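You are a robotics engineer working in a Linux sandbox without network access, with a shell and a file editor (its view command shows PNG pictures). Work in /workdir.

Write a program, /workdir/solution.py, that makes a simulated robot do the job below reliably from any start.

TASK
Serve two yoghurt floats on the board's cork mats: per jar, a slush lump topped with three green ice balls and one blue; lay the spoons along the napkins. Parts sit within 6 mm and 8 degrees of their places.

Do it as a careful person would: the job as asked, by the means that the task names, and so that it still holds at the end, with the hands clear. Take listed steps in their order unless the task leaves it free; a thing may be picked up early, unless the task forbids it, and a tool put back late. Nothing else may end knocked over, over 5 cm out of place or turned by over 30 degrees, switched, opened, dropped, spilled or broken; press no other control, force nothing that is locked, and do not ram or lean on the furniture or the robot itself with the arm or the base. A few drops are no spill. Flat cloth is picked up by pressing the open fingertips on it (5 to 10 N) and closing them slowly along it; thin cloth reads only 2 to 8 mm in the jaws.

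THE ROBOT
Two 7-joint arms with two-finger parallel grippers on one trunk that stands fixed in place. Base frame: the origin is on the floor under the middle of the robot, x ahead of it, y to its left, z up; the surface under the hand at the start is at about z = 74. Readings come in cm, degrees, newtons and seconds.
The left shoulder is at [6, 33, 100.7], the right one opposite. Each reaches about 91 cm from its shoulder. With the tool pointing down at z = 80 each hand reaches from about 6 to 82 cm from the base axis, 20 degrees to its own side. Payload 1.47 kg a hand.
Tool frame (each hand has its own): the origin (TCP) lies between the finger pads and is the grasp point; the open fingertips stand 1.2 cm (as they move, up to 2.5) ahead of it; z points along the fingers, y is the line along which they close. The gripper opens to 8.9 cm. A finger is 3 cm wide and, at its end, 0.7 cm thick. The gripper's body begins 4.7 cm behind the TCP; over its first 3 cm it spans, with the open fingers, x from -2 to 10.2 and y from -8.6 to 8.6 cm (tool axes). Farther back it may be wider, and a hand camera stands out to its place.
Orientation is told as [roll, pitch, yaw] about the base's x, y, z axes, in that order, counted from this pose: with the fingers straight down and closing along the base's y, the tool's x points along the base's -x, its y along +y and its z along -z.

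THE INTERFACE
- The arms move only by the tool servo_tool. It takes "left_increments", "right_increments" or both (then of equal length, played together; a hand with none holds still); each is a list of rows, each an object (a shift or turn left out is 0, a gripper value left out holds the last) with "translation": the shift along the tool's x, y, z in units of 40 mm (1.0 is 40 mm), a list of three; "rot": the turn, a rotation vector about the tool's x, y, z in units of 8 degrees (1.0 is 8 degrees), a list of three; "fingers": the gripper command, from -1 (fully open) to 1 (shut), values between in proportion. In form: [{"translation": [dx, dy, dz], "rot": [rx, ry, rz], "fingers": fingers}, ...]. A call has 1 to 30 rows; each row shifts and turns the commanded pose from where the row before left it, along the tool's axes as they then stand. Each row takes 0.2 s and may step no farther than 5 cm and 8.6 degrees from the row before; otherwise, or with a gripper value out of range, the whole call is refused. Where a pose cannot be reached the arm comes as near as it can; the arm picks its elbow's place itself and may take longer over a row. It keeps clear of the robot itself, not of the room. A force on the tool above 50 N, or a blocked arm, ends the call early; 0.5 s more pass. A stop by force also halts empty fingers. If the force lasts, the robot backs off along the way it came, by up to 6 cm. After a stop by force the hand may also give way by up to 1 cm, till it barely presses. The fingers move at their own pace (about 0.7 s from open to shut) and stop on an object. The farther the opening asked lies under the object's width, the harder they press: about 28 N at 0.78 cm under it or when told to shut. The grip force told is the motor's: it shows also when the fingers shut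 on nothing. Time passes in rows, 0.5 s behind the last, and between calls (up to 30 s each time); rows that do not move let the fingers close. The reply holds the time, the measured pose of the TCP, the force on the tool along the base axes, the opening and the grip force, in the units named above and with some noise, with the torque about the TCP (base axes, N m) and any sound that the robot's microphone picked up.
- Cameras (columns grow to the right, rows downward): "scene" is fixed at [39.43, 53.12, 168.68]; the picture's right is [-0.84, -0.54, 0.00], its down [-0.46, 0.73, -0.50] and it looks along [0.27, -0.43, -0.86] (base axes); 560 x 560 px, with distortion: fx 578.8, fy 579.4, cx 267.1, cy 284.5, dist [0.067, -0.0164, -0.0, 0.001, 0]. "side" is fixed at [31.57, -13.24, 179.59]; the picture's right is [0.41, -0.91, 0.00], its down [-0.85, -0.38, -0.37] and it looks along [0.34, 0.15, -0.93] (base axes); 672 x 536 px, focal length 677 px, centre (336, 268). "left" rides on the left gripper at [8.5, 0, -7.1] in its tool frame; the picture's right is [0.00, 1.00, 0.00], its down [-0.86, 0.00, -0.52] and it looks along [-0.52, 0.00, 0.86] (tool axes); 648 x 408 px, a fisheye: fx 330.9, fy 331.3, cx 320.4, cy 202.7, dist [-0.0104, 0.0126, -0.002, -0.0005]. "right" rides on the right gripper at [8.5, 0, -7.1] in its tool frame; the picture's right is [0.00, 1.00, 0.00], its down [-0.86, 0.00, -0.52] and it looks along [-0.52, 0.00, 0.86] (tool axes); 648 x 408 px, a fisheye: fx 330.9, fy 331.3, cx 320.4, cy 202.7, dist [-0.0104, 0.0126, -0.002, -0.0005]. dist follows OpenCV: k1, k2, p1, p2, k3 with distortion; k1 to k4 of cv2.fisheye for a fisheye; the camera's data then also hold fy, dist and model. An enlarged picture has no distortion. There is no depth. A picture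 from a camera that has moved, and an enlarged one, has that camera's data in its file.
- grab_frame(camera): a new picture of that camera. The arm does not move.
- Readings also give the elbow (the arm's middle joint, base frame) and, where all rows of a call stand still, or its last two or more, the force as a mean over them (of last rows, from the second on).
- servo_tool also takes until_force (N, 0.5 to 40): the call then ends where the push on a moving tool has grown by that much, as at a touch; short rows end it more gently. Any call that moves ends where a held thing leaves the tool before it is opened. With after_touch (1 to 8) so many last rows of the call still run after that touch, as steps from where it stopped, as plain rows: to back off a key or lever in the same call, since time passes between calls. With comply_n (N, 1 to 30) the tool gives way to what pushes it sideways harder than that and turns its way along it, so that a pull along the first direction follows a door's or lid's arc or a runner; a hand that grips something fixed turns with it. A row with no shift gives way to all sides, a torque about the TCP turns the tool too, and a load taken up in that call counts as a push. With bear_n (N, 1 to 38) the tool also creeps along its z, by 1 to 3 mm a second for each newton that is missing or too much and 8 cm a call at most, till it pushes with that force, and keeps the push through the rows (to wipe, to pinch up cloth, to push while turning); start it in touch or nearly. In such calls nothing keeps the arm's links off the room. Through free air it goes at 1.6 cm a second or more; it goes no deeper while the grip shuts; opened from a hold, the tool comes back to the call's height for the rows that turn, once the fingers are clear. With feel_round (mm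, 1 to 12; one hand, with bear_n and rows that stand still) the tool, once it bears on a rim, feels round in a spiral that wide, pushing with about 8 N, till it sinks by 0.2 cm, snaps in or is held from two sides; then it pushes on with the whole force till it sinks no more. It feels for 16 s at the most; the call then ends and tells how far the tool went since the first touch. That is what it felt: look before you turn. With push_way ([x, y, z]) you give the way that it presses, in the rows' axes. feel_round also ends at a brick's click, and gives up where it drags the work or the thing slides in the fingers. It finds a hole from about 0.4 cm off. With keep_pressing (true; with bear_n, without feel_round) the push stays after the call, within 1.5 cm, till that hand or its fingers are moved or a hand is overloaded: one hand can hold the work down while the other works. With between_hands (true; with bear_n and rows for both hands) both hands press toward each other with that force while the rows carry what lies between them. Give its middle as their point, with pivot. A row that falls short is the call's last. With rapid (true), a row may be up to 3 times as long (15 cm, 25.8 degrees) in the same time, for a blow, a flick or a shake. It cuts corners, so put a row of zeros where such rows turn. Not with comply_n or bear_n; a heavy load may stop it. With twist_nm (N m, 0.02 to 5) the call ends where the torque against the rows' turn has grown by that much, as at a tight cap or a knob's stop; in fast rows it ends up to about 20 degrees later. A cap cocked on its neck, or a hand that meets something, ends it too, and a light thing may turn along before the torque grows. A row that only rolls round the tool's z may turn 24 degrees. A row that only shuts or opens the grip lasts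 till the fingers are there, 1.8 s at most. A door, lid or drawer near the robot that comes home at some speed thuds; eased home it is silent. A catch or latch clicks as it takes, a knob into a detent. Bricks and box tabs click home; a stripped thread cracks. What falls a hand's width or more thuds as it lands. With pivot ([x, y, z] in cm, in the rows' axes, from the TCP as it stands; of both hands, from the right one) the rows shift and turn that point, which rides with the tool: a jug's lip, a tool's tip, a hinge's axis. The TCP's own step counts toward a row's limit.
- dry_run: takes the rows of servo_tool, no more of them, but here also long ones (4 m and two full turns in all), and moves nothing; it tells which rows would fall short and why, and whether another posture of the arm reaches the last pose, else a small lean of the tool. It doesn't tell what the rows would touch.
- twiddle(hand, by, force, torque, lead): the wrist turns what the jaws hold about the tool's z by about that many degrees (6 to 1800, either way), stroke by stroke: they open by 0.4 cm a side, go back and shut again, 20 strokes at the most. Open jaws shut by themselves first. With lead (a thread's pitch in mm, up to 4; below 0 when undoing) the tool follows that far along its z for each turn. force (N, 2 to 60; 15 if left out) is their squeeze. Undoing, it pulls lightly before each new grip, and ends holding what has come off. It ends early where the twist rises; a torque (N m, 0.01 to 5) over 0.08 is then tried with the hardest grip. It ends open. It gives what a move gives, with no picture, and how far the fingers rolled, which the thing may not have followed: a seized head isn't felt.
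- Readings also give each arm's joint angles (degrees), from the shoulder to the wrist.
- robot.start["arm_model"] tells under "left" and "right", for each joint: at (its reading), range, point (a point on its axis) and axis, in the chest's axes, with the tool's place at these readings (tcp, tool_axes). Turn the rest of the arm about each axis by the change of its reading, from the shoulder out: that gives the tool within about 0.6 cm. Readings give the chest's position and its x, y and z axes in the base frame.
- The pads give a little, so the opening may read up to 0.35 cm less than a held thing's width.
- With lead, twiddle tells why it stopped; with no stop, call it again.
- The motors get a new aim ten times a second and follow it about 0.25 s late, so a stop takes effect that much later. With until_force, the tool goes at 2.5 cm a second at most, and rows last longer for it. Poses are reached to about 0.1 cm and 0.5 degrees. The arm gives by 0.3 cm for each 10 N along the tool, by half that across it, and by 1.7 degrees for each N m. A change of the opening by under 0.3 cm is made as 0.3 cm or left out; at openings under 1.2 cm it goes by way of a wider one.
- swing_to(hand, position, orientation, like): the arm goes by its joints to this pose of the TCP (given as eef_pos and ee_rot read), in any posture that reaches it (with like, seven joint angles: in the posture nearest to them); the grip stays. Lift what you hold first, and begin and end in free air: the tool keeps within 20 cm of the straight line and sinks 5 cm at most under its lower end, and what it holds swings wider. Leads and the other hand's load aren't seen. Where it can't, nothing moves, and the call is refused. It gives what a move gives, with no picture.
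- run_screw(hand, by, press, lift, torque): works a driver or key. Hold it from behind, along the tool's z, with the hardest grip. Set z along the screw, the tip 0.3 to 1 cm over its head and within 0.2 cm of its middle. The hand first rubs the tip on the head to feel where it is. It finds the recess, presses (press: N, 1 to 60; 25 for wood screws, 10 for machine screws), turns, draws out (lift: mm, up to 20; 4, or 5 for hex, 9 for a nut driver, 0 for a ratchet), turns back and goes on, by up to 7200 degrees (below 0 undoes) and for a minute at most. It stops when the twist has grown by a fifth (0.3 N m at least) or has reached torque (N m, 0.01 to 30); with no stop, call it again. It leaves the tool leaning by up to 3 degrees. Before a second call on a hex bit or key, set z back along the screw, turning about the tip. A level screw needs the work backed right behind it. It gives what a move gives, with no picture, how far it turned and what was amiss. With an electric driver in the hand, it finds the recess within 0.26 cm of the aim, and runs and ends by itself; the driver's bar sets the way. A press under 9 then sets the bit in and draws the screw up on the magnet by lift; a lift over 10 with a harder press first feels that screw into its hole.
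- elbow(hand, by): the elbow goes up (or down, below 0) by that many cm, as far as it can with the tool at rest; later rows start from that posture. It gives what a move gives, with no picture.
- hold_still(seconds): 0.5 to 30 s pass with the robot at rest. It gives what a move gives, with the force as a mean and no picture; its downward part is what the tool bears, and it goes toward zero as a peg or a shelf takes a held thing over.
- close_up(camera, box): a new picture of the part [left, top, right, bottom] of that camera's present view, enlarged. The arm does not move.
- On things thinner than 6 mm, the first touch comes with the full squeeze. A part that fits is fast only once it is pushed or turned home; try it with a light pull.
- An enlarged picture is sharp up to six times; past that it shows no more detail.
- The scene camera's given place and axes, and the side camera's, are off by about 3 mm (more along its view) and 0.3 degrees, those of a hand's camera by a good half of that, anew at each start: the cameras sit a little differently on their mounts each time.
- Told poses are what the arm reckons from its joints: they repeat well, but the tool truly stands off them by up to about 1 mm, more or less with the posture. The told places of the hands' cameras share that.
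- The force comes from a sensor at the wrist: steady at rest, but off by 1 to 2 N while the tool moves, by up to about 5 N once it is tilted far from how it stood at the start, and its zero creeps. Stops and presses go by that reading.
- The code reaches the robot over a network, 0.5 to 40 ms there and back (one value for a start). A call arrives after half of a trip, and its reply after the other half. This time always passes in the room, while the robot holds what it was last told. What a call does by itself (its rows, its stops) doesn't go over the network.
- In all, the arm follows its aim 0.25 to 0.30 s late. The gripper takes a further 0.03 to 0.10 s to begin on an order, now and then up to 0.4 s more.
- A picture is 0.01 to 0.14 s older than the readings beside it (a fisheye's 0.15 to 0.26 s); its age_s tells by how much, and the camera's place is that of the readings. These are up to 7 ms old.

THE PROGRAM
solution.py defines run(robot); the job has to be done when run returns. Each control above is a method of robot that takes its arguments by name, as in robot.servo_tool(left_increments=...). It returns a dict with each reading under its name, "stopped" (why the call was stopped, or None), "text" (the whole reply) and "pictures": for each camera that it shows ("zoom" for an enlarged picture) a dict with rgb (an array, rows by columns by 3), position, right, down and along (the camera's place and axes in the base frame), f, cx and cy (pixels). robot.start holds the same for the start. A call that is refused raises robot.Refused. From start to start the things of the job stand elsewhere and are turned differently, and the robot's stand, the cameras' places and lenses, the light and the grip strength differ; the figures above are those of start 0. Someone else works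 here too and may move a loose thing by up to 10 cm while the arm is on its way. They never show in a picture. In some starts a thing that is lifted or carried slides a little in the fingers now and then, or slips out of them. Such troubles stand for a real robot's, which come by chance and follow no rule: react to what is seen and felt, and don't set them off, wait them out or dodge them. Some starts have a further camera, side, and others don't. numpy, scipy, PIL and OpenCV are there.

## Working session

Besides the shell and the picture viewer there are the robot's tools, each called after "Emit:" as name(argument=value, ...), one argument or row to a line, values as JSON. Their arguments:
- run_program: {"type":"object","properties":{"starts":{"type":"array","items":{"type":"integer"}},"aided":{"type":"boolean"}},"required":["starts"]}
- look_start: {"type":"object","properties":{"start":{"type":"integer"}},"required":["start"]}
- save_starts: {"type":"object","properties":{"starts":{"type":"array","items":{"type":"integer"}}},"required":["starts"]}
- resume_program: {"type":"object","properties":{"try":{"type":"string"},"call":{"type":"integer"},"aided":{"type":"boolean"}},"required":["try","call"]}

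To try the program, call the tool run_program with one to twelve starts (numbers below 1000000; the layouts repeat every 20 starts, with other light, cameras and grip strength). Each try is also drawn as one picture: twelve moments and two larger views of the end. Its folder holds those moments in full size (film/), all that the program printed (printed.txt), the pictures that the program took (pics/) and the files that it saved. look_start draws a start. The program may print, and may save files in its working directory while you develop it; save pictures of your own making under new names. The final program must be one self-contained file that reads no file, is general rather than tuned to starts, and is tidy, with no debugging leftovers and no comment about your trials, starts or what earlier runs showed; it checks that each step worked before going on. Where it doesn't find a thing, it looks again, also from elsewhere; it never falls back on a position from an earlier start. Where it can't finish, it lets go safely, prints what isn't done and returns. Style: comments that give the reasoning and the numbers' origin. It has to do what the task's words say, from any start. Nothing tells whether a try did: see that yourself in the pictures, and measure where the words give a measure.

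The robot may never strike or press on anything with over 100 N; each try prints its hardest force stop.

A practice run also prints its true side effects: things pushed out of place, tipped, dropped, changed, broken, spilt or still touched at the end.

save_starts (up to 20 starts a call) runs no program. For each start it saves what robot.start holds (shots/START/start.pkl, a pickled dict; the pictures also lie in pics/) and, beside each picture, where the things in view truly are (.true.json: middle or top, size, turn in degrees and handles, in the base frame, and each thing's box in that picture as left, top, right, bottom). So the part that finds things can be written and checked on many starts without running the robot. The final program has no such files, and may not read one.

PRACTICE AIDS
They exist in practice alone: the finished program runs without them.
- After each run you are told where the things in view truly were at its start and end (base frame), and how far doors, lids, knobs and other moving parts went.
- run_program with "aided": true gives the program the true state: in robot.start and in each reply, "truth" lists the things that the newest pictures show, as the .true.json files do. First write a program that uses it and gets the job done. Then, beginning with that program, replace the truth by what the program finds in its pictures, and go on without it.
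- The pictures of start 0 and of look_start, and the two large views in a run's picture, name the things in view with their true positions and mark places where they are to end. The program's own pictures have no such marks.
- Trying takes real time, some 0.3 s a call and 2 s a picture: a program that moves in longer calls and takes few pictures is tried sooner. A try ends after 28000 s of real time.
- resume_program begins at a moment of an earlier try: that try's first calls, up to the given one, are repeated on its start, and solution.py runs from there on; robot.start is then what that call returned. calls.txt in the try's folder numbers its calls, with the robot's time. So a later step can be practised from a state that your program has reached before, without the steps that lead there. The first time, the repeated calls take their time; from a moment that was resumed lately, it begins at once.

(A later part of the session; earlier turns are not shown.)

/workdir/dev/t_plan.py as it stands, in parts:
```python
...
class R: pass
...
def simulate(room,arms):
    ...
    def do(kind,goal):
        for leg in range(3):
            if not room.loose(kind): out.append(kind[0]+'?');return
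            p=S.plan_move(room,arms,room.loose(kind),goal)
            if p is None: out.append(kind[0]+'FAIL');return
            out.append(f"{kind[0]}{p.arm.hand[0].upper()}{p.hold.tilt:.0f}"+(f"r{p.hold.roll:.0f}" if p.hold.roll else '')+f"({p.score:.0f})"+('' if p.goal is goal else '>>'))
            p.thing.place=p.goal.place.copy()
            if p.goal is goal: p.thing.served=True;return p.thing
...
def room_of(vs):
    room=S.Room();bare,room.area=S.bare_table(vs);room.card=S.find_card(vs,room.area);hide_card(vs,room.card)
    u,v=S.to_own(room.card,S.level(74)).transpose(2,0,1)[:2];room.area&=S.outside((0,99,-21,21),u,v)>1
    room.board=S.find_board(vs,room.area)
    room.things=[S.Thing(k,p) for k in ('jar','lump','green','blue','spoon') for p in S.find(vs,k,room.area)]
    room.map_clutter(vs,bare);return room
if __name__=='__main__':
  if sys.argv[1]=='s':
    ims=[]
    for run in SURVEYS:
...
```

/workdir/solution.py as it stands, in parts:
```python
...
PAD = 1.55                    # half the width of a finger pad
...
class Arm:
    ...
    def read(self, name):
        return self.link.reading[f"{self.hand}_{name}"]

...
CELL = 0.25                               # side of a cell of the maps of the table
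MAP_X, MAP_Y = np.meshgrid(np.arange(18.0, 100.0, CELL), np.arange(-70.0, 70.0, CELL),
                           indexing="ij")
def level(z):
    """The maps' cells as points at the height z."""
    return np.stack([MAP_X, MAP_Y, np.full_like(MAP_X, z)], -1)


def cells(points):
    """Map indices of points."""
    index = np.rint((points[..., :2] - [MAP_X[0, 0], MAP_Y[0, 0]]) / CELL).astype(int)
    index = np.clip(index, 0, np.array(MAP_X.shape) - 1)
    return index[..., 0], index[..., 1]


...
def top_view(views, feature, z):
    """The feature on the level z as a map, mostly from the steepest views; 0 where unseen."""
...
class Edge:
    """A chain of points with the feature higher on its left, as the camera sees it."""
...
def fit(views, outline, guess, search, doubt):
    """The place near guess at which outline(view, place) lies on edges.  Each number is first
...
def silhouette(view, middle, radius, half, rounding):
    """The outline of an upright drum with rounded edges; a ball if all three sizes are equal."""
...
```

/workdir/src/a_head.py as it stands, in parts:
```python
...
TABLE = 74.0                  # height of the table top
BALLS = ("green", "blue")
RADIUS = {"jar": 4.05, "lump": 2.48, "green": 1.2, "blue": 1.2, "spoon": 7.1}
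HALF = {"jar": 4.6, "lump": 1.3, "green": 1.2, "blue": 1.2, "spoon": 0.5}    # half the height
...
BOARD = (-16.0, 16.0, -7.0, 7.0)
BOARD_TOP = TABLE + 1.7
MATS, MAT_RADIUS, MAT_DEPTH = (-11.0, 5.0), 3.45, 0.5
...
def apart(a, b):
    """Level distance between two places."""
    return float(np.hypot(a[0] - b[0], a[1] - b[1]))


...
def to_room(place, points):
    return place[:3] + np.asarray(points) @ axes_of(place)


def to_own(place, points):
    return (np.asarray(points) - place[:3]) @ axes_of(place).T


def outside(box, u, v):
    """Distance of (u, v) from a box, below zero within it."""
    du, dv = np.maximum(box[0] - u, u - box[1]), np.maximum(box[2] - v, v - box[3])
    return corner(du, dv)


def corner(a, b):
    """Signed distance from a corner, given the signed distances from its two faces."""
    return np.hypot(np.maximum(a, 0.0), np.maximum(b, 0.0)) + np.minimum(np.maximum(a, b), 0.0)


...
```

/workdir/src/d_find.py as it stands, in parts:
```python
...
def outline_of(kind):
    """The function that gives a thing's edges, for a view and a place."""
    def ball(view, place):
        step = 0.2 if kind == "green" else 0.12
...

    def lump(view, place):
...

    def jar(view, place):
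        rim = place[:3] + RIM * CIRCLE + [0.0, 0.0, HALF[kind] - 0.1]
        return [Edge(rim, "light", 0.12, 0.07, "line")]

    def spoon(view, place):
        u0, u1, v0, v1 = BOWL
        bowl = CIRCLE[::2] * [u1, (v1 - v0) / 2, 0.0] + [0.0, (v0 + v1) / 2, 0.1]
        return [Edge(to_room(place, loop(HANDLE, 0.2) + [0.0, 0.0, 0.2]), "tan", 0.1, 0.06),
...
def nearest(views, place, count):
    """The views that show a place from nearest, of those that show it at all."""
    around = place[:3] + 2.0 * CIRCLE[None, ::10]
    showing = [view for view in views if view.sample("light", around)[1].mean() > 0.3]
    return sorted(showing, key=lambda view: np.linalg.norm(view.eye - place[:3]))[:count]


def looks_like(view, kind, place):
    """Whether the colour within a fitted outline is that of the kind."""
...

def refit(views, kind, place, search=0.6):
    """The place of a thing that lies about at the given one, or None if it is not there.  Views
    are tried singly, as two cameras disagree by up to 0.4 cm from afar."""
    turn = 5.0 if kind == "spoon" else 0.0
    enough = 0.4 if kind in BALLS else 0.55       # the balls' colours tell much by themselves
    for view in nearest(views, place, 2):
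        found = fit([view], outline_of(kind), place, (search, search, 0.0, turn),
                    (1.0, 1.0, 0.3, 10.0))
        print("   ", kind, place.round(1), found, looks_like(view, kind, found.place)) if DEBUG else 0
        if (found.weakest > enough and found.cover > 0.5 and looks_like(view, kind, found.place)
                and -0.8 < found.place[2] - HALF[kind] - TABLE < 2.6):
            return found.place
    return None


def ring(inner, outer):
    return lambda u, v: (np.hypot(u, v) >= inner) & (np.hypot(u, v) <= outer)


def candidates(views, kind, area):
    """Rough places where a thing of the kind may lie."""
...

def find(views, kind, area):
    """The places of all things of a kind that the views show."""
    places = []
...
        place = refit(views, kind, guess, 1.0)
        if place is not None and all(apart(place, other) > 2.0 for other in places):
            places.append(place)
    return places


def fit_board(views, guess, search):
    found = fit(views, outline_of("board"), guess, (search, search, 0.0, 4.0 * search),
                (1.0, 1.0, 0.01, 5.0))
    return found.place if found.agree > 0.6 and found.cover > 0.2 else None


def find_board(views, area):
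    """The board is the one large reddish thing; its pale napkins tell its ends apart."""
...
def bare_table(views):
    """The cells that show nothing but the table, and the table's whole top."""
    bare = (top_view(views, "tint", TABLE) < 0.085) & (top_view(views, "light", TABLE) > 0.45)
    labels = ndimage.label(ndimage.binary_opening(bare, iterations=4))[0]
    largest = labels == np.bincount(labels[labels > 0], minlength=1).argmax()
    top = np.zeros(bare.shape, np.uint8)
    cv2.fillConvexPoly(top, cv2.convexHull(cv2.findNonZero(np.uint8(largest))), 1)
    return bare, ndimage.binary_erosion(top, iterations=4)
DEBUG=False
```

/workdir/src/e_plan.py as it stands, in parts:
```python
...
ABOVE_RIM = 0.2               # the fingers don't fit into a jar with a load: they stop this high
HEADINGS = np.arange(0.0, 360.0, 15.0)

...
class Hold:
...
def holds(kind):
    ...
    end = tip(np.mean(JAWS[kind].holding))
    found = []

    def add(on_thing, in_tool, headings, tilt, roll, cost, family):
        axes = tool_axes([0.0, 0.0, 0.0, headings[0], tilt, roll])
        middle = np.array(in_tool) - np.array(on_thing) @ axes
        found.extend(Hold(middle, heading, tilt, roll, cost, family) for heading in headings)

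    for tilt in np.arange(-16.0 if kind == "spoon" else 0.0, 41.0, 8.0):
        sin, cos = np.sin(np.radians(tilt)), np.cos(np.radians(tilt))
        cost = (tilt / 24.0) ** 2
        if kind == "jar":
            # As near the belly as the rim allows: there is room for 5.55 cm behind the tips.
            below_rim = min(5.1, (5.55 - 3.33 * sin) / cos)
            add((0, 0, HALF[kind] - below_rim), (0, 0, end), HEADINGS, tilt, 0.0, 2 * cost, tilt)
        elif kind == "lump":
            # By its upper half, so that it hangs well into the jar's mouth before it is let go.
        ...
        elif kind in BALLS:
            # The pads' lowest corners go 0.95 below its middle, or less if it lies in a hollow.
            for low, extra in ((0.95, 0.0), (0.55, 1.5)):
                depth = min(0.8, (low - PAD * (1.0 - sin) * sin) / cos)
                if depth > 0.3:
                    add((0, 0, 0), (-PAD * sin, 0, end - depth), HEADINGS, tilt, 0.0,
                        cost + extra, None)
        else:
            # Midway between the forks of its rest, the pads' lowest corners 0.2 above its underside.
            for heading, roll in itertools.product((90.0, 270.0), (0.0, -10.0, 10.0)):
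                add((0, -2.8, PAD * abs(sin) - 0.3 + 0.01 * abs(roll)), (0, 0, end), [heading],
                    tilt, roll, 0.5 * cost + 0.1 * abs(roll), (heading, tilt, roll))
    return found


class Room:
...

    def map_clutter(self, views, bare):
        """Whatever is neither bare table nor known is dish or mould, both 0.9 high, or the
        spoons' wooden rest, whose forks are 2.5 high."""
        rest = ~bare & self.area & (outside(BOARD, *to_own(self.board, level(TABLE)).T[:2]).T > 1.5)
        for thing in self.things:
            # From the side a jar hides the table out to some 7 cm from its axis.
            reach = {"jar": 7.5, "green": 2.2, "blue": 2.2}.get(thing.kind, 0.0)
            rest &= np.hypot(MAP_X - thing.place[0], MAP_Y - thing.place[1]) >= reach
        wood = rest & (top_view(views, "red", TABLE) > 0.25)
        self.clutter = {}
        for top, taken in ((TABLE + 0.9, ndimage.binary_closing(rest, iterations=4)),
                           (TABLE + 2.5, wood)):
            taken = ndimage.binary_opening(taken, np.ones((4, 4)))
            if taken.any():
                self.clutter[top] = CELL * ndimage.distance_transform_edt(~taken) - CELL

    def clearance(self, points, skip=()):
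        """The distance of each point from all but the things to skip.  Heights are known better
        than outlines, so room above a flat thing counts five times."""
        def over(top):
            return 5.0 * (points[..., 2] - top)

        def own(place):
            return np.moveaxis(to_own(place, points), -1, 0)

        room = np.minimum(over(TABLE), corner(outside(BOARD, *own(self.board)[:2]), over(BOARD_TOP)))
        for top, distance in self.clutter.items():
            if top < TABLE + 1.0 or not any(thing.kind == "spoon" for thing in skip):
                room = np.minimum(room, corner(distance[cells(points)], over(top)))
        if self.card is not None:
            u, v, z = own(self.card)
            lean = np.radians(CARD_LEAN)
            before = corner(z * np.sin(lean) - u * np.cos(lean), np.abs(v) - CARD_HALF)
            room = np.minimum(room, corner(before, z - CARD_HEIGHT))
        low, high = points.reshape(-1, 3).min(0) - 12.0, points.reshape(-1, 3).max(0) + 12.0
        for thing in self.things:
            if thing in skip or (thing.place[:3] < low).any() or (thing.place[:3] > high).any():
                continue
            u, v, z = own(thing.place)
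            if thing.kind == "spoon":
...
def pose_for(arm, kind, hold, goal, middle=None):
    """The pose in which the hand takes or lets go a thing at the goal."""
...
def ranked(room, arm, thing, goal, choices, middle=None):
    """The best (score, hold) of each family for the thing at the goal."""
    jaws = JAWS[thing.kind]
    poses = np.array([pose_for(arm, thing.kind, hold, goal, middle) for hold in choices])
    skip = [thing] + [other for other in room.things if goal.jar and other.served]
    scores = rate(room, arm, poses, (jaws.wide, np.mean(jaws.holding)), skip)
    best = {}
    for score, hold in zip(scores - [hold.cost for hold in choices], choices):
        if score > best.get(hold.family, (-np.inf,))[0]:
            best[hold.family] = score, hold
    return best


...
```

View /workdir/m.png

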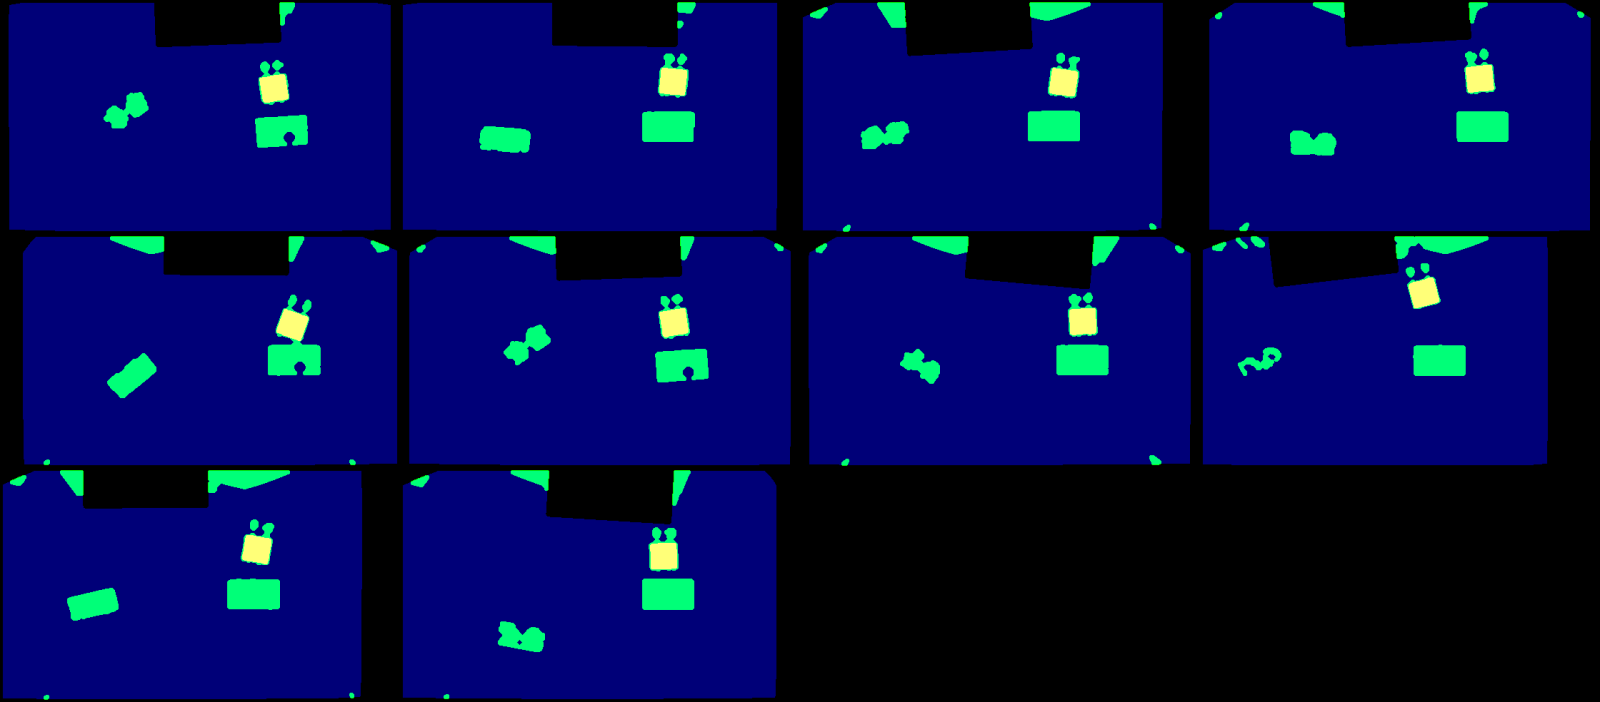

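```bash
cd /workdir && python3 - <<'E'
s=open('src/e_plan.py').read()
s=s.replace('''    for tilt in np.arange(-16.0 if kind == "spoon" else 0.0, 41.0, 8.0):''','''    for tilt in np.arange(-24.0, 49.0, 8.0) if kind == "spoon" else np.arange(0.0, 41.0, 8.0):''')
a=s.index("            # Midway between the forks");b=s.index("    return found\n")
s=s[:a]+'''            # By the handle, the pads' lowest corners 0.2 above its underside.  Beside a jar the
            # gripper is too wide, so it has to stand or lean toward one end of the spoon.
            for v, heading, roll in itertools.product((BETWEEN_FORKS, -5.4, -0.2), (90.0, 270.0),
                                                      (0.0, -10.0, 10.0)):
                add((0, v, PAD * abs(sin) - 0.3 + 0.01 * abs(roll)), (0, 0, end), [heading], tilt,
                    roll, 0.5 * cost + 0.15 * abs(roll) + 0.3 * abs(v - BETWEEN_FORKS),
                    (v, heading, tilt, roll))
'''+s[b:]
s=s.replace("HEADINGS = np","BETWEEN_FORKS = -2.8          # v of the one place where a spoon on its rest can be taken\nHEADINGS = np")
a=s.index("    def map_clutter");b=s.index("    def clearance")
s=s[:a]+'''    def map_clutter(self, views, bare):
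        """Whatever is neither bare table nor known is the dish or the mould, both 0.9 high, or
        the spoons' wooden rest, whose forks are 2.5 high."""
        taken = ~bare & self.area & (over_box(self.board, BOARD, level(TABLE)) > 1.5)
        for thing in self.things:
            distance = np.hypot(MAP_X - thing.place[0], MAP_Y - thing.place[1])
            if thing.kind == "jar":
                taken &= distance > 7.5           # seen from the side it hides that much table
            elif thing.kind in BALLS and taken[(distance > 2.2) & (distance < 3.0)].mean() < 0.5:
                taken &= distance > 2.2
        wood = taken & (top_view(views, "red", TABLE) > 0.25)
        self.clutter = {}
        for top, region in ((LOW_TOP, ndimage.binary_closing(taken, iterations=4)),
                            (REST_TOP, wood)):
            region = ndimage.binary_opening(region, np.ones((6, 6)))
            if region.any():
                self.clutter[top] = CELL * (ndimage.distance_transform_edt(~region) - 1.0)

    def resting(self, kind, place):
        """The place with the height that a thing has when it lies there."""
        def within(top, point):
            return top in self.clutter and self.clutter[top][cells(point)] < 0.0

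        point = to_room(place, [0.0, BETWEEN_FORKS if kind == "spoon" else 0.0, 0.0])
        if over_box(self.board, BOARD, point) < 0.0:
            on_mat = min(apart(to_own(self.board, point), (u, 0.0)) for u in MATS) < (
                2.3 if kind in BALLS else 0.8 if kind == "jar" else 0.0)
            floor = BOARD_TOP - MAT_DEPTH * on_mat
        elif kind == "spoon" and within(REST_TOP, point):
            floor = TABLE + 1.6
        else:                                     # the dish's floor and the mould's hollows
            floor = TABLE + 0.45 * (kind != "jar" and within(LOW_TOP, point))
        return np.r_[place[:2], floor + HALF[kind], place[3]]

    def on_rest(self, kind, place):
        return (kind == "spoon" and place[2] > TABLE + 1.3
                and over_box(self.board, BOARD, place[:3]) > 0.0)

'''+s[b:]
s=s.replace("def clearance(self, points, skip=()):","def clearance(self, points, skip=()):")
s=s.replace("corner(outside(BOARD, *own(self.board)[:2]), over(BOARD_TOP))","corner(over_box(self.board, BOARD, points), over(BOARD_TOP))")
s=s.replace('''if top < TABLE + 1.0 or not any(thing.kind == "spoon" for thing in skip):''','''if top not in skip:''')
s=s.replace("all but the things to skip.  Heights","all but the things (or clutter heights) to skip.\n        Heights").replace("known better\n        than outlines, so room","known better than outlines, so room")
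s=s.replace('''    poses = np.array([pose_for(arm, thing.kind, hold, goal, middle) for hold in choices])
    skip = [thing] + [other for other in room.things if goal.jar and other.served]
''','''    skip = [thing] + [other for other in room.things if goal.jar and other.served]
    if room.on_rest(thing.kind, goal.place):
        choices = [hold for hold in choices if hold.family[0] == BETWEEN_FORKS]
        skip.append(REST_TOP)
    poses = np.array([pose_for(arm, thing.kind, hold, goal, middle) for hold in choices])
''')
s=s.replace("HEADINGS = np","LOW_TOP, REST_TOP = TABLE + 0.9, TABLE + 2.5\nHEADINGS = np")
open('src/e_plan.py','w').write(s)
s=open('src/a_head.py').read()
s=s.replace('''def corner(a, b):''','''def over_box(place, box, points):
    """The same for points of the room and a box in the own axes of a place."""
    own = to_own(place, points)
    return outside(box, own[..., 0], own[..., 1])


def corner(a, b):''')
open('src/a_head.py','w').write(s)

s=open('src/d_find.py').read()
s=s.replace('''    """The function that gives a thing's edges, for a view and a place."""
    def ball(view, place):
        step = 0.2 if kind == "green" else 0.12
        return [Edge(silhouette(view, place[:3], 1.15, 1.15, 1.15), kind, step, 0.03)]

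    def lump(view, place):
        return [Edge(silhouette(view, place[:3], 2.6, HALF[kind], 0.9), "slush", 0.25, 0.08)]
''','''    """The function that gives a thing's edges, for a view and a place.  Balls and lumps have no
    yaw; their fourth number is by how much they look larger than they usually do."""
    def ball(view, place):
        size, step = 1.15 + place[3], 0.2 if kind == "green" else 0.12
        return [Edge(silhouette(view, place[:3], size, size, size), kind, step, 0.03)]

    def lump(view, place):
        points = silhouette(view, place[:3], 2.55 + place[3], HALF[kind] + place[3], 0.9)
        return [Edge(points, "slush", 0.25, 0.08)]
''')
a=s.index("def refit(");b=s.index("def ring(")
s=s[:a]+'''def refit(views, kind, guess, search=0.6):
    """The fit of a thing that lies about at the guess, or None if it is not there."""
    spoon = kind == "spoon"
    guess = np.r_[guess[:3], guess[3] if spoon else 0.0]
    found = fit(views, outline_of(kind), guess, (search, search, 0.0, 5.0 * spoon),
                (1.0, 1.0, 0.5, 10.0) if spoon else (1.0, 1.0, 0.2, 0.04))
    enough = 0.4 if kind in BALLS else 0.55       # the balls' colours tell much by themselves
    print("   ", kind, guess.round(1), found, looks_like(views[-1], kind, found.place)) if DEBUG else 0
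    if (found.weakest > enough and found.cover > 0.5 and looks_like(views[-1], kind, found.place)
            and abs(found.place[2] - guess[2]) < 2.0):
        return found
    return None


'''+s[b:]
a=s.index("def find(views");b=s.index("def fit_board")
s=s[:a]+'''def find(views, kind, area):
    """The places of all things of a kind that the views show, the clearest first.  The views are
    tried singly, as the two cameras disagree by up to 0.4 cm from afar."""
    fits = []
    for guess in candidates(views, kind, area):
        tries = (refit([view], kind, guess, 1.0) for view in nearest(views, guess, 3))
        fits += itertools.islice(filter(None, tries), 1)
    places, grips = [], []
    for found in sorted(fits, key=lambda found: -found.weakest):
        grip = to_room(found.place, [0.0, -2.7 if kind == "spoon" else 0.0, 0.0])
        if all(apart(grip, other) > min(1.5 * RADIUS[kind], 3.0) for other in grips):
            places.append(found.place)
            grips.append(grip)
    return places


'''+s[b:]
s=s.replace('''    bare = (top_view(views, "tint", TABLE) < 0.085) & (top_view(views, "light", TABLE) > 0.45)
''','''    light = top_view(views, "light", TABLE)
    bare = (top_view(views, "tint", TABLE) < 0.085) & (light > 0.65 * np.median(light))
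''')
open('src/d_find.py','w').write(s)
s=open('dev/t_plan.py').read()
s=s.replace("u,v=S.to_own(room.card,S.level(74)).transpose(2,0,1)[:2];room.area&=S.outside((0,99,-21,21),u,v)>1","room.area&=S.over_box(room.card,(0,99,-21,21),S.level(74))>1")
s=s.replace("room.map_clutter(vs,bare);return room","room.map_clutter(vs,bare)\n    for t in room.things:\n        if t.kind!='spoon': t.place=room.resting(t.kind,t.place)\n    return room")
s=s.replace('''+(f"r{p.hold.roll:.0f}" if p.hold.roll else '')''','''+(f"r{p.hold.roll:.0f}" if p.hold.roll else '')+(f"v{p.hold.family[0]}h{p.hold.heading:.0f}" if kind=='spoon' else '')''')
s=s.replace("            out.append(f\"{kind[0]}","            if kind=='spoon' or p.score<-3 or p.goal is not goal: out.append(f\"{kind[0]}")
open('dev/t_plan.py','w').write(s)
E
cat src/[a-z]_*.py > solution.py; cd dev; python3 t_plan.py s & python3 t_plan.py t > /tmp/t.txt; wait; cat /tmp/t.txt
```

```text
26 14 sR24v-2.8h90(-2) sR24v-2.8h90(-2) 7 2
5 14 sR24v-2.8h90(-2) sR24v-2.8h90(-2) 7 2
27 15 sR24v-2.8h90(-2) sR24v-2.8h90(-2) 6 2
35 14 sR24v-2.8h90(-2) sR24v-2.8h90(-2) 7 3
37 14 sR24v-2.8h90(-2) sR40r-10v-2.8h90(-10) 7 2
5046 14 sR24v-2.8h90(-1) sR24v-2.8h90(-2) 6 2
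5049 15 jL24(-4) jL24(-4) sR24v-2.8h90(-2) sR24v-2.8h90(-2) 6 2
5051 15 sR32v-2.8h90(-3) sR24v-2.8h90(-2) 6 2
5052 14 sR24v-2.8h90(-1) sR24v-2.8h90(-1) 6 2
5058 14 sR24v-2.8h90(-1) sR24v-2.8h90(-1) 5 2
0 [73.  3. 95.] lL24(-4) sFAIL sFAIL
1 [ 56.   6. -85.] sR24v-2.8h90(-2) sR24v-2.8h90(-2)
2 [  65.    2. -178.] sFAIL sR24v-2.8h90(-2)
3 [ 60.   4. -92.] sR24v-2.8h90(-2) sR24v-2.8h90(-2)
4 [63. -0. -3.] jL24(-4) sR24v-2.8h90(-2) sR32v-2.8h90(-3)
5 [ 58.   5. -90.] sR24v-2.8h90(-2) sR24v-2.8h90(-2)
6 [44.  3. 10.] sR24v-2.8h90(-2) sR24v-2.8h90(-2)
7 [ 58.  10. -90.] sR24v-2.8h90(-2) sR24v-2.8h90(-2)
8 [ 58.  -5. -90.] sR24v-2.8h90(-2) sR24v-2.8h90(-2)
9 [ 62.  -2. -97.] jL24(-4) jL24(-4) sR24v-2.8h90(-2) sR24v-2.8h90(-2)
10 [ 46.   8. 162.] sL32v-2.8h90(-3) sR-24v-2.8h270(-3)
11 [ 69.  17. -84.] sR32v-2.8h90(-3) sR24v-2.8h90(-2)
12 [ 57.   9. -89.] sR24v-2.8h90(-2) sR24v-2.8h90(-2)
13 [ 62.   4. -84.] sR24v-2.8h90(-2) sR24v-2.8h90(-2)
14 [56.  9.  0.] sR24v-2.8h90(-2) sR24v-2.8h90(-2)
15 [49.  9.  0.] sR24v-2.8h90(-2) sR24v-2.8h90(-2)
16 [68. 16. 99.] gL32(-4) gR32(-4) bL32(-3) sFAIL sFAIL
17 [64. -7.  5.] sR24v-2.8h90(-2) sR40r-10v-2.8h90(-10)
18 [ 57.   6. -87.] sR24v-2.8h90(-2) sR24v-2.8h90(-2)
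19 [  41.   -2. -169.] sR24v-2.8h90(-2) sR24v-2.8h90(-3)
```

```bash
cd /workdir; ls; ls src dev runs; wc -l src/*.py
```

```text
dev
m.png
m2.png
m_scene0.png
m_scene1.png
mont.py
pics
rect1.py
runs
shots
solution.py
src
start0
t1.py
dev:
cam.py
data.py
lib0.py
survey_run.py
t_cal.py
t_cal2.py
t_col.py
t_find.py
t_plan.py
t_reg.py
t_shape.py
t_sp.py
t_top.py

runs:
002_start0
003_start0
004_start0
005_start3
006_start3
009_start0
010_start26
010_start5
011_start27
011_start35
011_start37
011_start5046
011_start5049
011_start5051
011_start5052
011_start5058

src:
a_head.py
b_arm.py
c_view.py
d_find.py
e_plan.py
  105 src/a_head.py
  201 src/b_arm.py
  254 src/c_view.py
  180 src/d_find.py
  290 src/e_plan.py
 1030 total
```

```bash
cd /workdir; cat src/a_head.py src/b_arm.py
```

```text
"""Serve two yoghurt floats as the instruction card on the table shows them.

Order: jars onto the cork mats, a slush lump into each, four ice balls onto each lump, spoons
onto the napkins.  Everything is found with the two hand cameras.  Lengths are in cm, angles in
degrees, forces in N; a place is [x, y, z, yaw] of a thing's middle in the base frame.
"""
import itertools
from dataclasses import dataclass

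import cv2
import numpy as np
from scipy import ndimage
from scipy.spatial.transform import Rotation

# ---------------------------------------------------------------------------------------------
# The things, with their sizes as measured in rectified pictures.

TABLE = 74.0                  # height of the table top
BALLS = ("green", "blue")
RADIUS = {"jar": 4.05, "lump": 2.48, "green": 1.2, "blue": 1.2, "spoon": 7.1}
HALF = {"jar": 4.6, "lump": 1.3, "green": 1.2, "blue": 1.2, "spoon": 0.5}    # half the height
RIM = 3.2                     # radius of the middle of a jar's rim, which is 0.25 thick
LUMP_IN_JAR = 0.1             # a lump's middle rests this far above its jar's middle
# A spoon's own axes: u across it, v toward its bowl.  Boxes are (u0, u1, v0, v1).
HANDLE = (-0.52, 0.52, -7.1, 1.65)
BOWL = (-1.25, 1.25, 3.5, 6.9)
# The board's own axes: u along it toward the napkin at its end, v across; its place is its top.
BOARD = (-16.0, 16.0, -7.0, 7.0)
BOARD_TOP = TABLE + 1.7
MATS, MAT_RADIUS, MAT_DEPTH = (-11.0, 5.0), 3.45, 0.5
NAPKINS = [(u - 2.0, u + 2.0, -6.4, 6.4) for u in (-3.0, 13.0)]
# The card's plan view shows the balls in a square round the jar's axis, blue toward +u and -v.
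TOPPING = (("green", 135.0), ("green", -135.0), ("green", 45.0), ("blue", -45.0))
TOPPING_RADIUS = 1.7          # four 2.4 cm balls that just touch
# The card stands on a foot 42 wide and leans back; its place is the middle of that foot, with
# u pointing behind it.
CARD_HALF, CARD_HEIGHT, CARD_LEAN = 21.0, 26.0, 28.0


@dataclass(eq=False)
class Thing:
    kind: str
    place: np.ndarray
    served: bool = False


def unit(degrees):
    """Level direction(s) as 3-vectors."""
    a = np.radians(degrees)
    return np.stack([np.cos(a), np.sin(a), 0.0 * a], -1)


def wrap(degrees):
    return (degrees + 180.0) % 360.0 - 180.0


def apart(a, b):
    """Level distance between two places."""
    return float(np.hypot(a[0] - b[0], a[1] - b[1]))


def axes_of(place):
    return np.array([unit(place[3]), unit(place[3] + 90.0), [0.0, 0.0, 1.0]])


def to_room(place, points):
    return place[:3] + np.asarray(points) @ axes_of(place)


def to_own(place, points):
    return (np.asarray(points) - place[:3]) @ axes_of(place).T


def outside(box, u, v):
    """Distance of (u, v) from a box, below zero within it."""
    du, dv = np.maximum(box[0] - u, u - box[1]), np.maximum(box[2] - v, v - box[3])
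    return corner(du, dv)


def over_box(place, box, points):
    """The same for points of the room and a box in the own axes of a place."""
    own = to_own(place, points)
    return outside(box, own[..., 0], own[..., 1])


def corner(a, b):
    """Signed distance from a corner, given the signed distances from its two faces."""
    return np.hypot(np.maximum(a, 0.0), np.maximum(b, 0.0)) + np.minimum(np.maximum(a, b), 0.0)


def block(xs, ys, zs, step=0.8):
    """Points along the twelve edges of a box."""
    lines = [np.linspace(a, b, 2 + int(abs(b - a) / step)) for a, b in (xs, ys, zs)]
    points = np.array(list(itertools.product(*lines)))
    on_face = (points == points.min(0)) | (points == points.max(0))
    return points[on_face.sum(1) >= 2]


def skin(kind):
    """Points on a thing's surface, in its own axes."""
    if kind == "spoon":
        return np.vstack([block(box[:2], box[2:], (-0.5, 0.5)) for box in (HANDLE, BOWL)])
    ring = RADIUS[kind] * unit(np.arange(0.0, 360.0, 15.0))
    return np.vstack([ring * size + [0.0, 0.0, height * HALF[kind]]
                      for size, height in ((0.75, -1.0), (1.0, -0.5), (1.0, 0.4), (0.83, 1.0))])


# ---------------------------------------------------------------------------------------------
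# Arms.  A pose is [x, y, z, heading, tilt, roll]: the heading is the way the hand's camera
# stands out from the tool, the tilt swings the fingers toward that heading about their closing
# line (which so stays level), and the roll tips the closing line.

HANDS = ("left", "right")
SIDE = {"left": 1.0, "right": -1.0}
OPEN = 8.9                    # widest opening of the jaws
PAD = 1.55                    # half the width of a finger pad


def tool_axes(pose):
    """The tool's x, y, z axes as matrix columns, for one pose or an array of poses."""
    pose = np.asarray(pose, float)
    angles = np.stack([pose[..., 5], -pose[..., 4], pose[..., 3]], -1).reshape(-1, 3)
    turned = Rotation.from_euler("xyz", angles, degrees=True).as_matrix()
    return turned.reshape(pose.shape[:-1] + (3, 3)) * [1.0, -1.0, -1.0]


def pose_with(point, in_tool, heading, tilt, roll=0.0):
    """The pose that brings the tool-frame point in_tool to the given point of the room."""
    pose = np.array([0.0, 0.0, 0.0, heading, tilt, roll])
    pose[:3] = point - tool_axes(pose) @ in_tool
    return pose


def shifted(pose, by):
    return pose + np.r_[by, 0.0, 0.0, 0.0]


def backed_to(pose, z):
    """The pose drawn back along the fingers until the TCP is at least at height z."""
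    along = tool_axes(pose)[:, 2]
    return shifted(pose, along * max(z - pose[2], 0.0) / along[2])


def tip(gap):
    """How far the fingertips stand ahead of the TCP: they swing on 5.5 cm links, from 1.2 cm
    when fully open to 2.5 cm when nearly shut."""
    return np.sqrt(5.5 ** 2 - (gap / 2 - 0.9) ** 2) - 3.0


def gripper(gap):
    """The gripper's convex parts as clouds of tool-frame points, from the fingertips back."""
    g, t = gap / 2, tip(gap)
    knee = np.array([0.0, np.interp(gap, (1.0, 7.7), (5.6, 8.3)),
                     -np.interp(gap, (1.0, 5.0, 7.7), (4.0, 5.0, 6.2))])
    link = block((-0.7, 0.7), (g + 1.0, g + 3.0), (t - 5.5, t - 6.5))
    finger = [block((-PAD, PAD), (g, g + 0.7), (t, t - 3.8)),
              block((-0.75, 0.75), (g + 0.7, g + 1.35), (t - 0.85, t - 4.2)),
              block((-1.4, 1.4), (g, g + 1.7), (t - 3.6, t - 5.4)),
              np.vstack([link, knee + block((-0.7, 0.7), (-0.8, 0.0), (0.0, -1.0))])]
    body = [block((-2.3, 2.3), (-5.2, 5.2), (-4.7, -9.0), 1.6),
            block((-5.6, 3.7), (-4.3, 4.3), (-8.3, -15.5), 2.5),
            block((7.5, 11.1), (-1.6, 1.6), (-6.6, -9.9), 1.2)]       # the camera
    return finger + [part * [1.0, -1.0, 1.0] for part in finger] + body


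class Arm:
    """One arm: what it can reach, and moves between poses."""

    def __init__(self, link, hand):
        self.link, self.hand = link, hand
        model = link.robot.start["arm_model"][hand]
        joints = np.array(model["point"]) + link.reading["chest position"]
        self.shoulder = joints[0]
        upper, fore = (np.linalg.norm(joints[a] - joints[b]) for a, b in ((3, 0), (4, 3)))
        self.span = upper + fore
        # The wrist's middle lies behind the TCP and off the tool's axis, to any side.
        along = np.array(model["tool_axes"][2])
        wrist = np.array(model["tcp"]) - model["point"][4]
        self.wrist_back = wrist @ along
        self.wrist_side = np.linalg.norm(wrist - self.wrist_back * along)
        self.aim = None
        self.sync()

    def bearing(self, point):
        """Direction from the shoulder to the point(s): the heading with the last joint midway."""
        d = np.asarray(point)[..., :2] - self.shoulder[:2]
        return np.degrees(np.arctan2(d[..., 1], d[..., 0]))

    def read(self, name):
        return self.link.reading[f"{self.hand}_{name}"]

    @property
    def gap(self):
        return self.read("finger_gap")

    def measured(self):
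        """The pose as read, its heading counted through as the last joint stands."""
        roll, pitch, yaw = self.read("ee_rot")
        place = np.array(self.read("eef_pos"))
        if self.aim is None:
            near = self.bearing(place) + SIDE[self.hand] * self.read("joint angles")[6]
        else:
            near = self.aim[3]
        return np.r_[place, near + wrap(yaw + 180.0 - near), pitch, -roll]

    def sync(self):
        """Go on from the measured pose, so that small offsets never add up."""
        self.aim = self.measured()

    def slack(self, poses):
        """Reach to spare (cm) at each pose; below zero it is out of the arm's range."""
        poses = np.asarray(poses)
        along = tool_axes(poses)[..., 2]
        flange = poses[..., :3] - self.wrist_back * along
        d = flange - self.shoulder
        axial = (d * along).sum(-1)
        radial = np.linalg.norm(d - axial[..., None] * along, axis=-1)
        stretch = np.hypot(axial, radial - self.wrist_side)
        # The last joint ends at 175 degrees; 25 are kept for the elbow's own swing.
        twist = 150.0 - np.abs(poses[..., 3] - self.bearing(flange))
        # Near the shoulder the elbow folds up and the first joint would have to whip round.
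        folded = np.minimum(stretch - 22.0, np.hypot(d[..., 0], d[..., 1]) - 17.0)
        return np.minimum(np.minimum(self.span - 0.8 - stretch, folded), twist / 5.0)

    def rows(self, poses, gap=None):
        """Servo rows that lead through the poses, each in the axes of the one before."""
        rows, last = [], self.aim
        for pose in poses:
            axes = tool_axes(last)
            turn = Rotation.from_matrix(axes.T @ tool_axes(pose)).as_rotvec(degrees=True)
            rows.append({"translation": (axes.T @ (pose[:3] - last[:3]) / 4.0).tolist(),
                         "rot": (turn / 8.0).tolist()})
            last = pose
        if gap is not None:
            rows[0]["fingers"] = float(np.clip(1.0 - 2.0 * gap / OPEN, -1.0, 1.0))
        return rows

    def steps(self, way, step):
        """The waypoints cut into rows of at most step cm and 8 degrees, eased at each end."""
        poses, last = [], self.aim
        for goal in way:
            d = goal - last
            length = max(np.linalg.norm(d[:3]) / step, np.abs(d[3:]).sum() / 8.0)
            if length > 1e-3:
                count = np.arange(1.0, np.ceil(length) + 3)
                speed = np.minimum(np.minimum(count, count[::-1]) / 3.0, 1.0)
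                poses += [last + d * s for s in np.cumsum(speed) / speed.sum()]
            last = goal
        return poses or [last]

    def play(self, poses, gap=None, **options):
        """Run the poses as rows; returns why that was stopped, or None."""
        for first in range(0, len(poses), 30):
            part = poses[first:first + 30]
            stopped = self.link.servo({self.hand: self.rows(part, gap)}, **options)
            self.aim = part[-1]
            if stopped:
                self.sync()
                return stopped
        return None

    def move(self, *way, step=4.0, gap=None):
        return self.play(self.steps(way, step), gap)

    def feel(self, goal, force, step):
        """Move in a line until the push grows by force; returns True if something was met."""
        count = max(1, int(np.ceil(np.linalg.norm(goal[:3] - self.aim[:3]) / step)))
        poses = np.linspace(self.aim, goal, count + 1)[1:]
        return self.play(list(poses), until_force=force) is not None

    def grip(self, gap):
        """Set the opening; the still rows behind it cover the gripper's late start."""
        self.play([self.aim] * 3, gap)

    def settle(self):
        """Let the arm come to rest: it follows 0.3 s late and pictures are up to 0.3 s old."""
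        self.link.reading = self.link.robot.hold_still(seconds=0.5)
        self.sync()


class Link:
    """The robot's controls, with the newest readings."""

    def __init__(self, robot):
        self.robot, self.reading = robot, robot.start

    def servo(self, rows, **options):
        named = {f"{hand}_increments": r for hand, r in rows.items()}
        self.reading = self.robot.servo_tool(**named, **options)
        return self.reading["stopped"]

    def together(self, goals):
        """Move both arms at once, each in a line to its goal pose."""
        ways = {arm: arm.steps([goal], 4.0) for arm, goal in goals.items()}
        count = max(len(way) for way in ways.values())
        ways = {arm: way + way[-1:] * (count - len(way)) for arm, way in ways.items()}
        for first in range(0, count, 30):
            parts = {arm: way[first:first + 30] for arm, way in ways.items()}
            stopped = self.servo({arm.hand: arm.rows(part) for arm, part in parts.items()})
            for arm, part in parts.items():
                arm.aim = part[-1]
                if stopped:
                    arm.sync()
            if stopped:
                return stopped
        return None
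```

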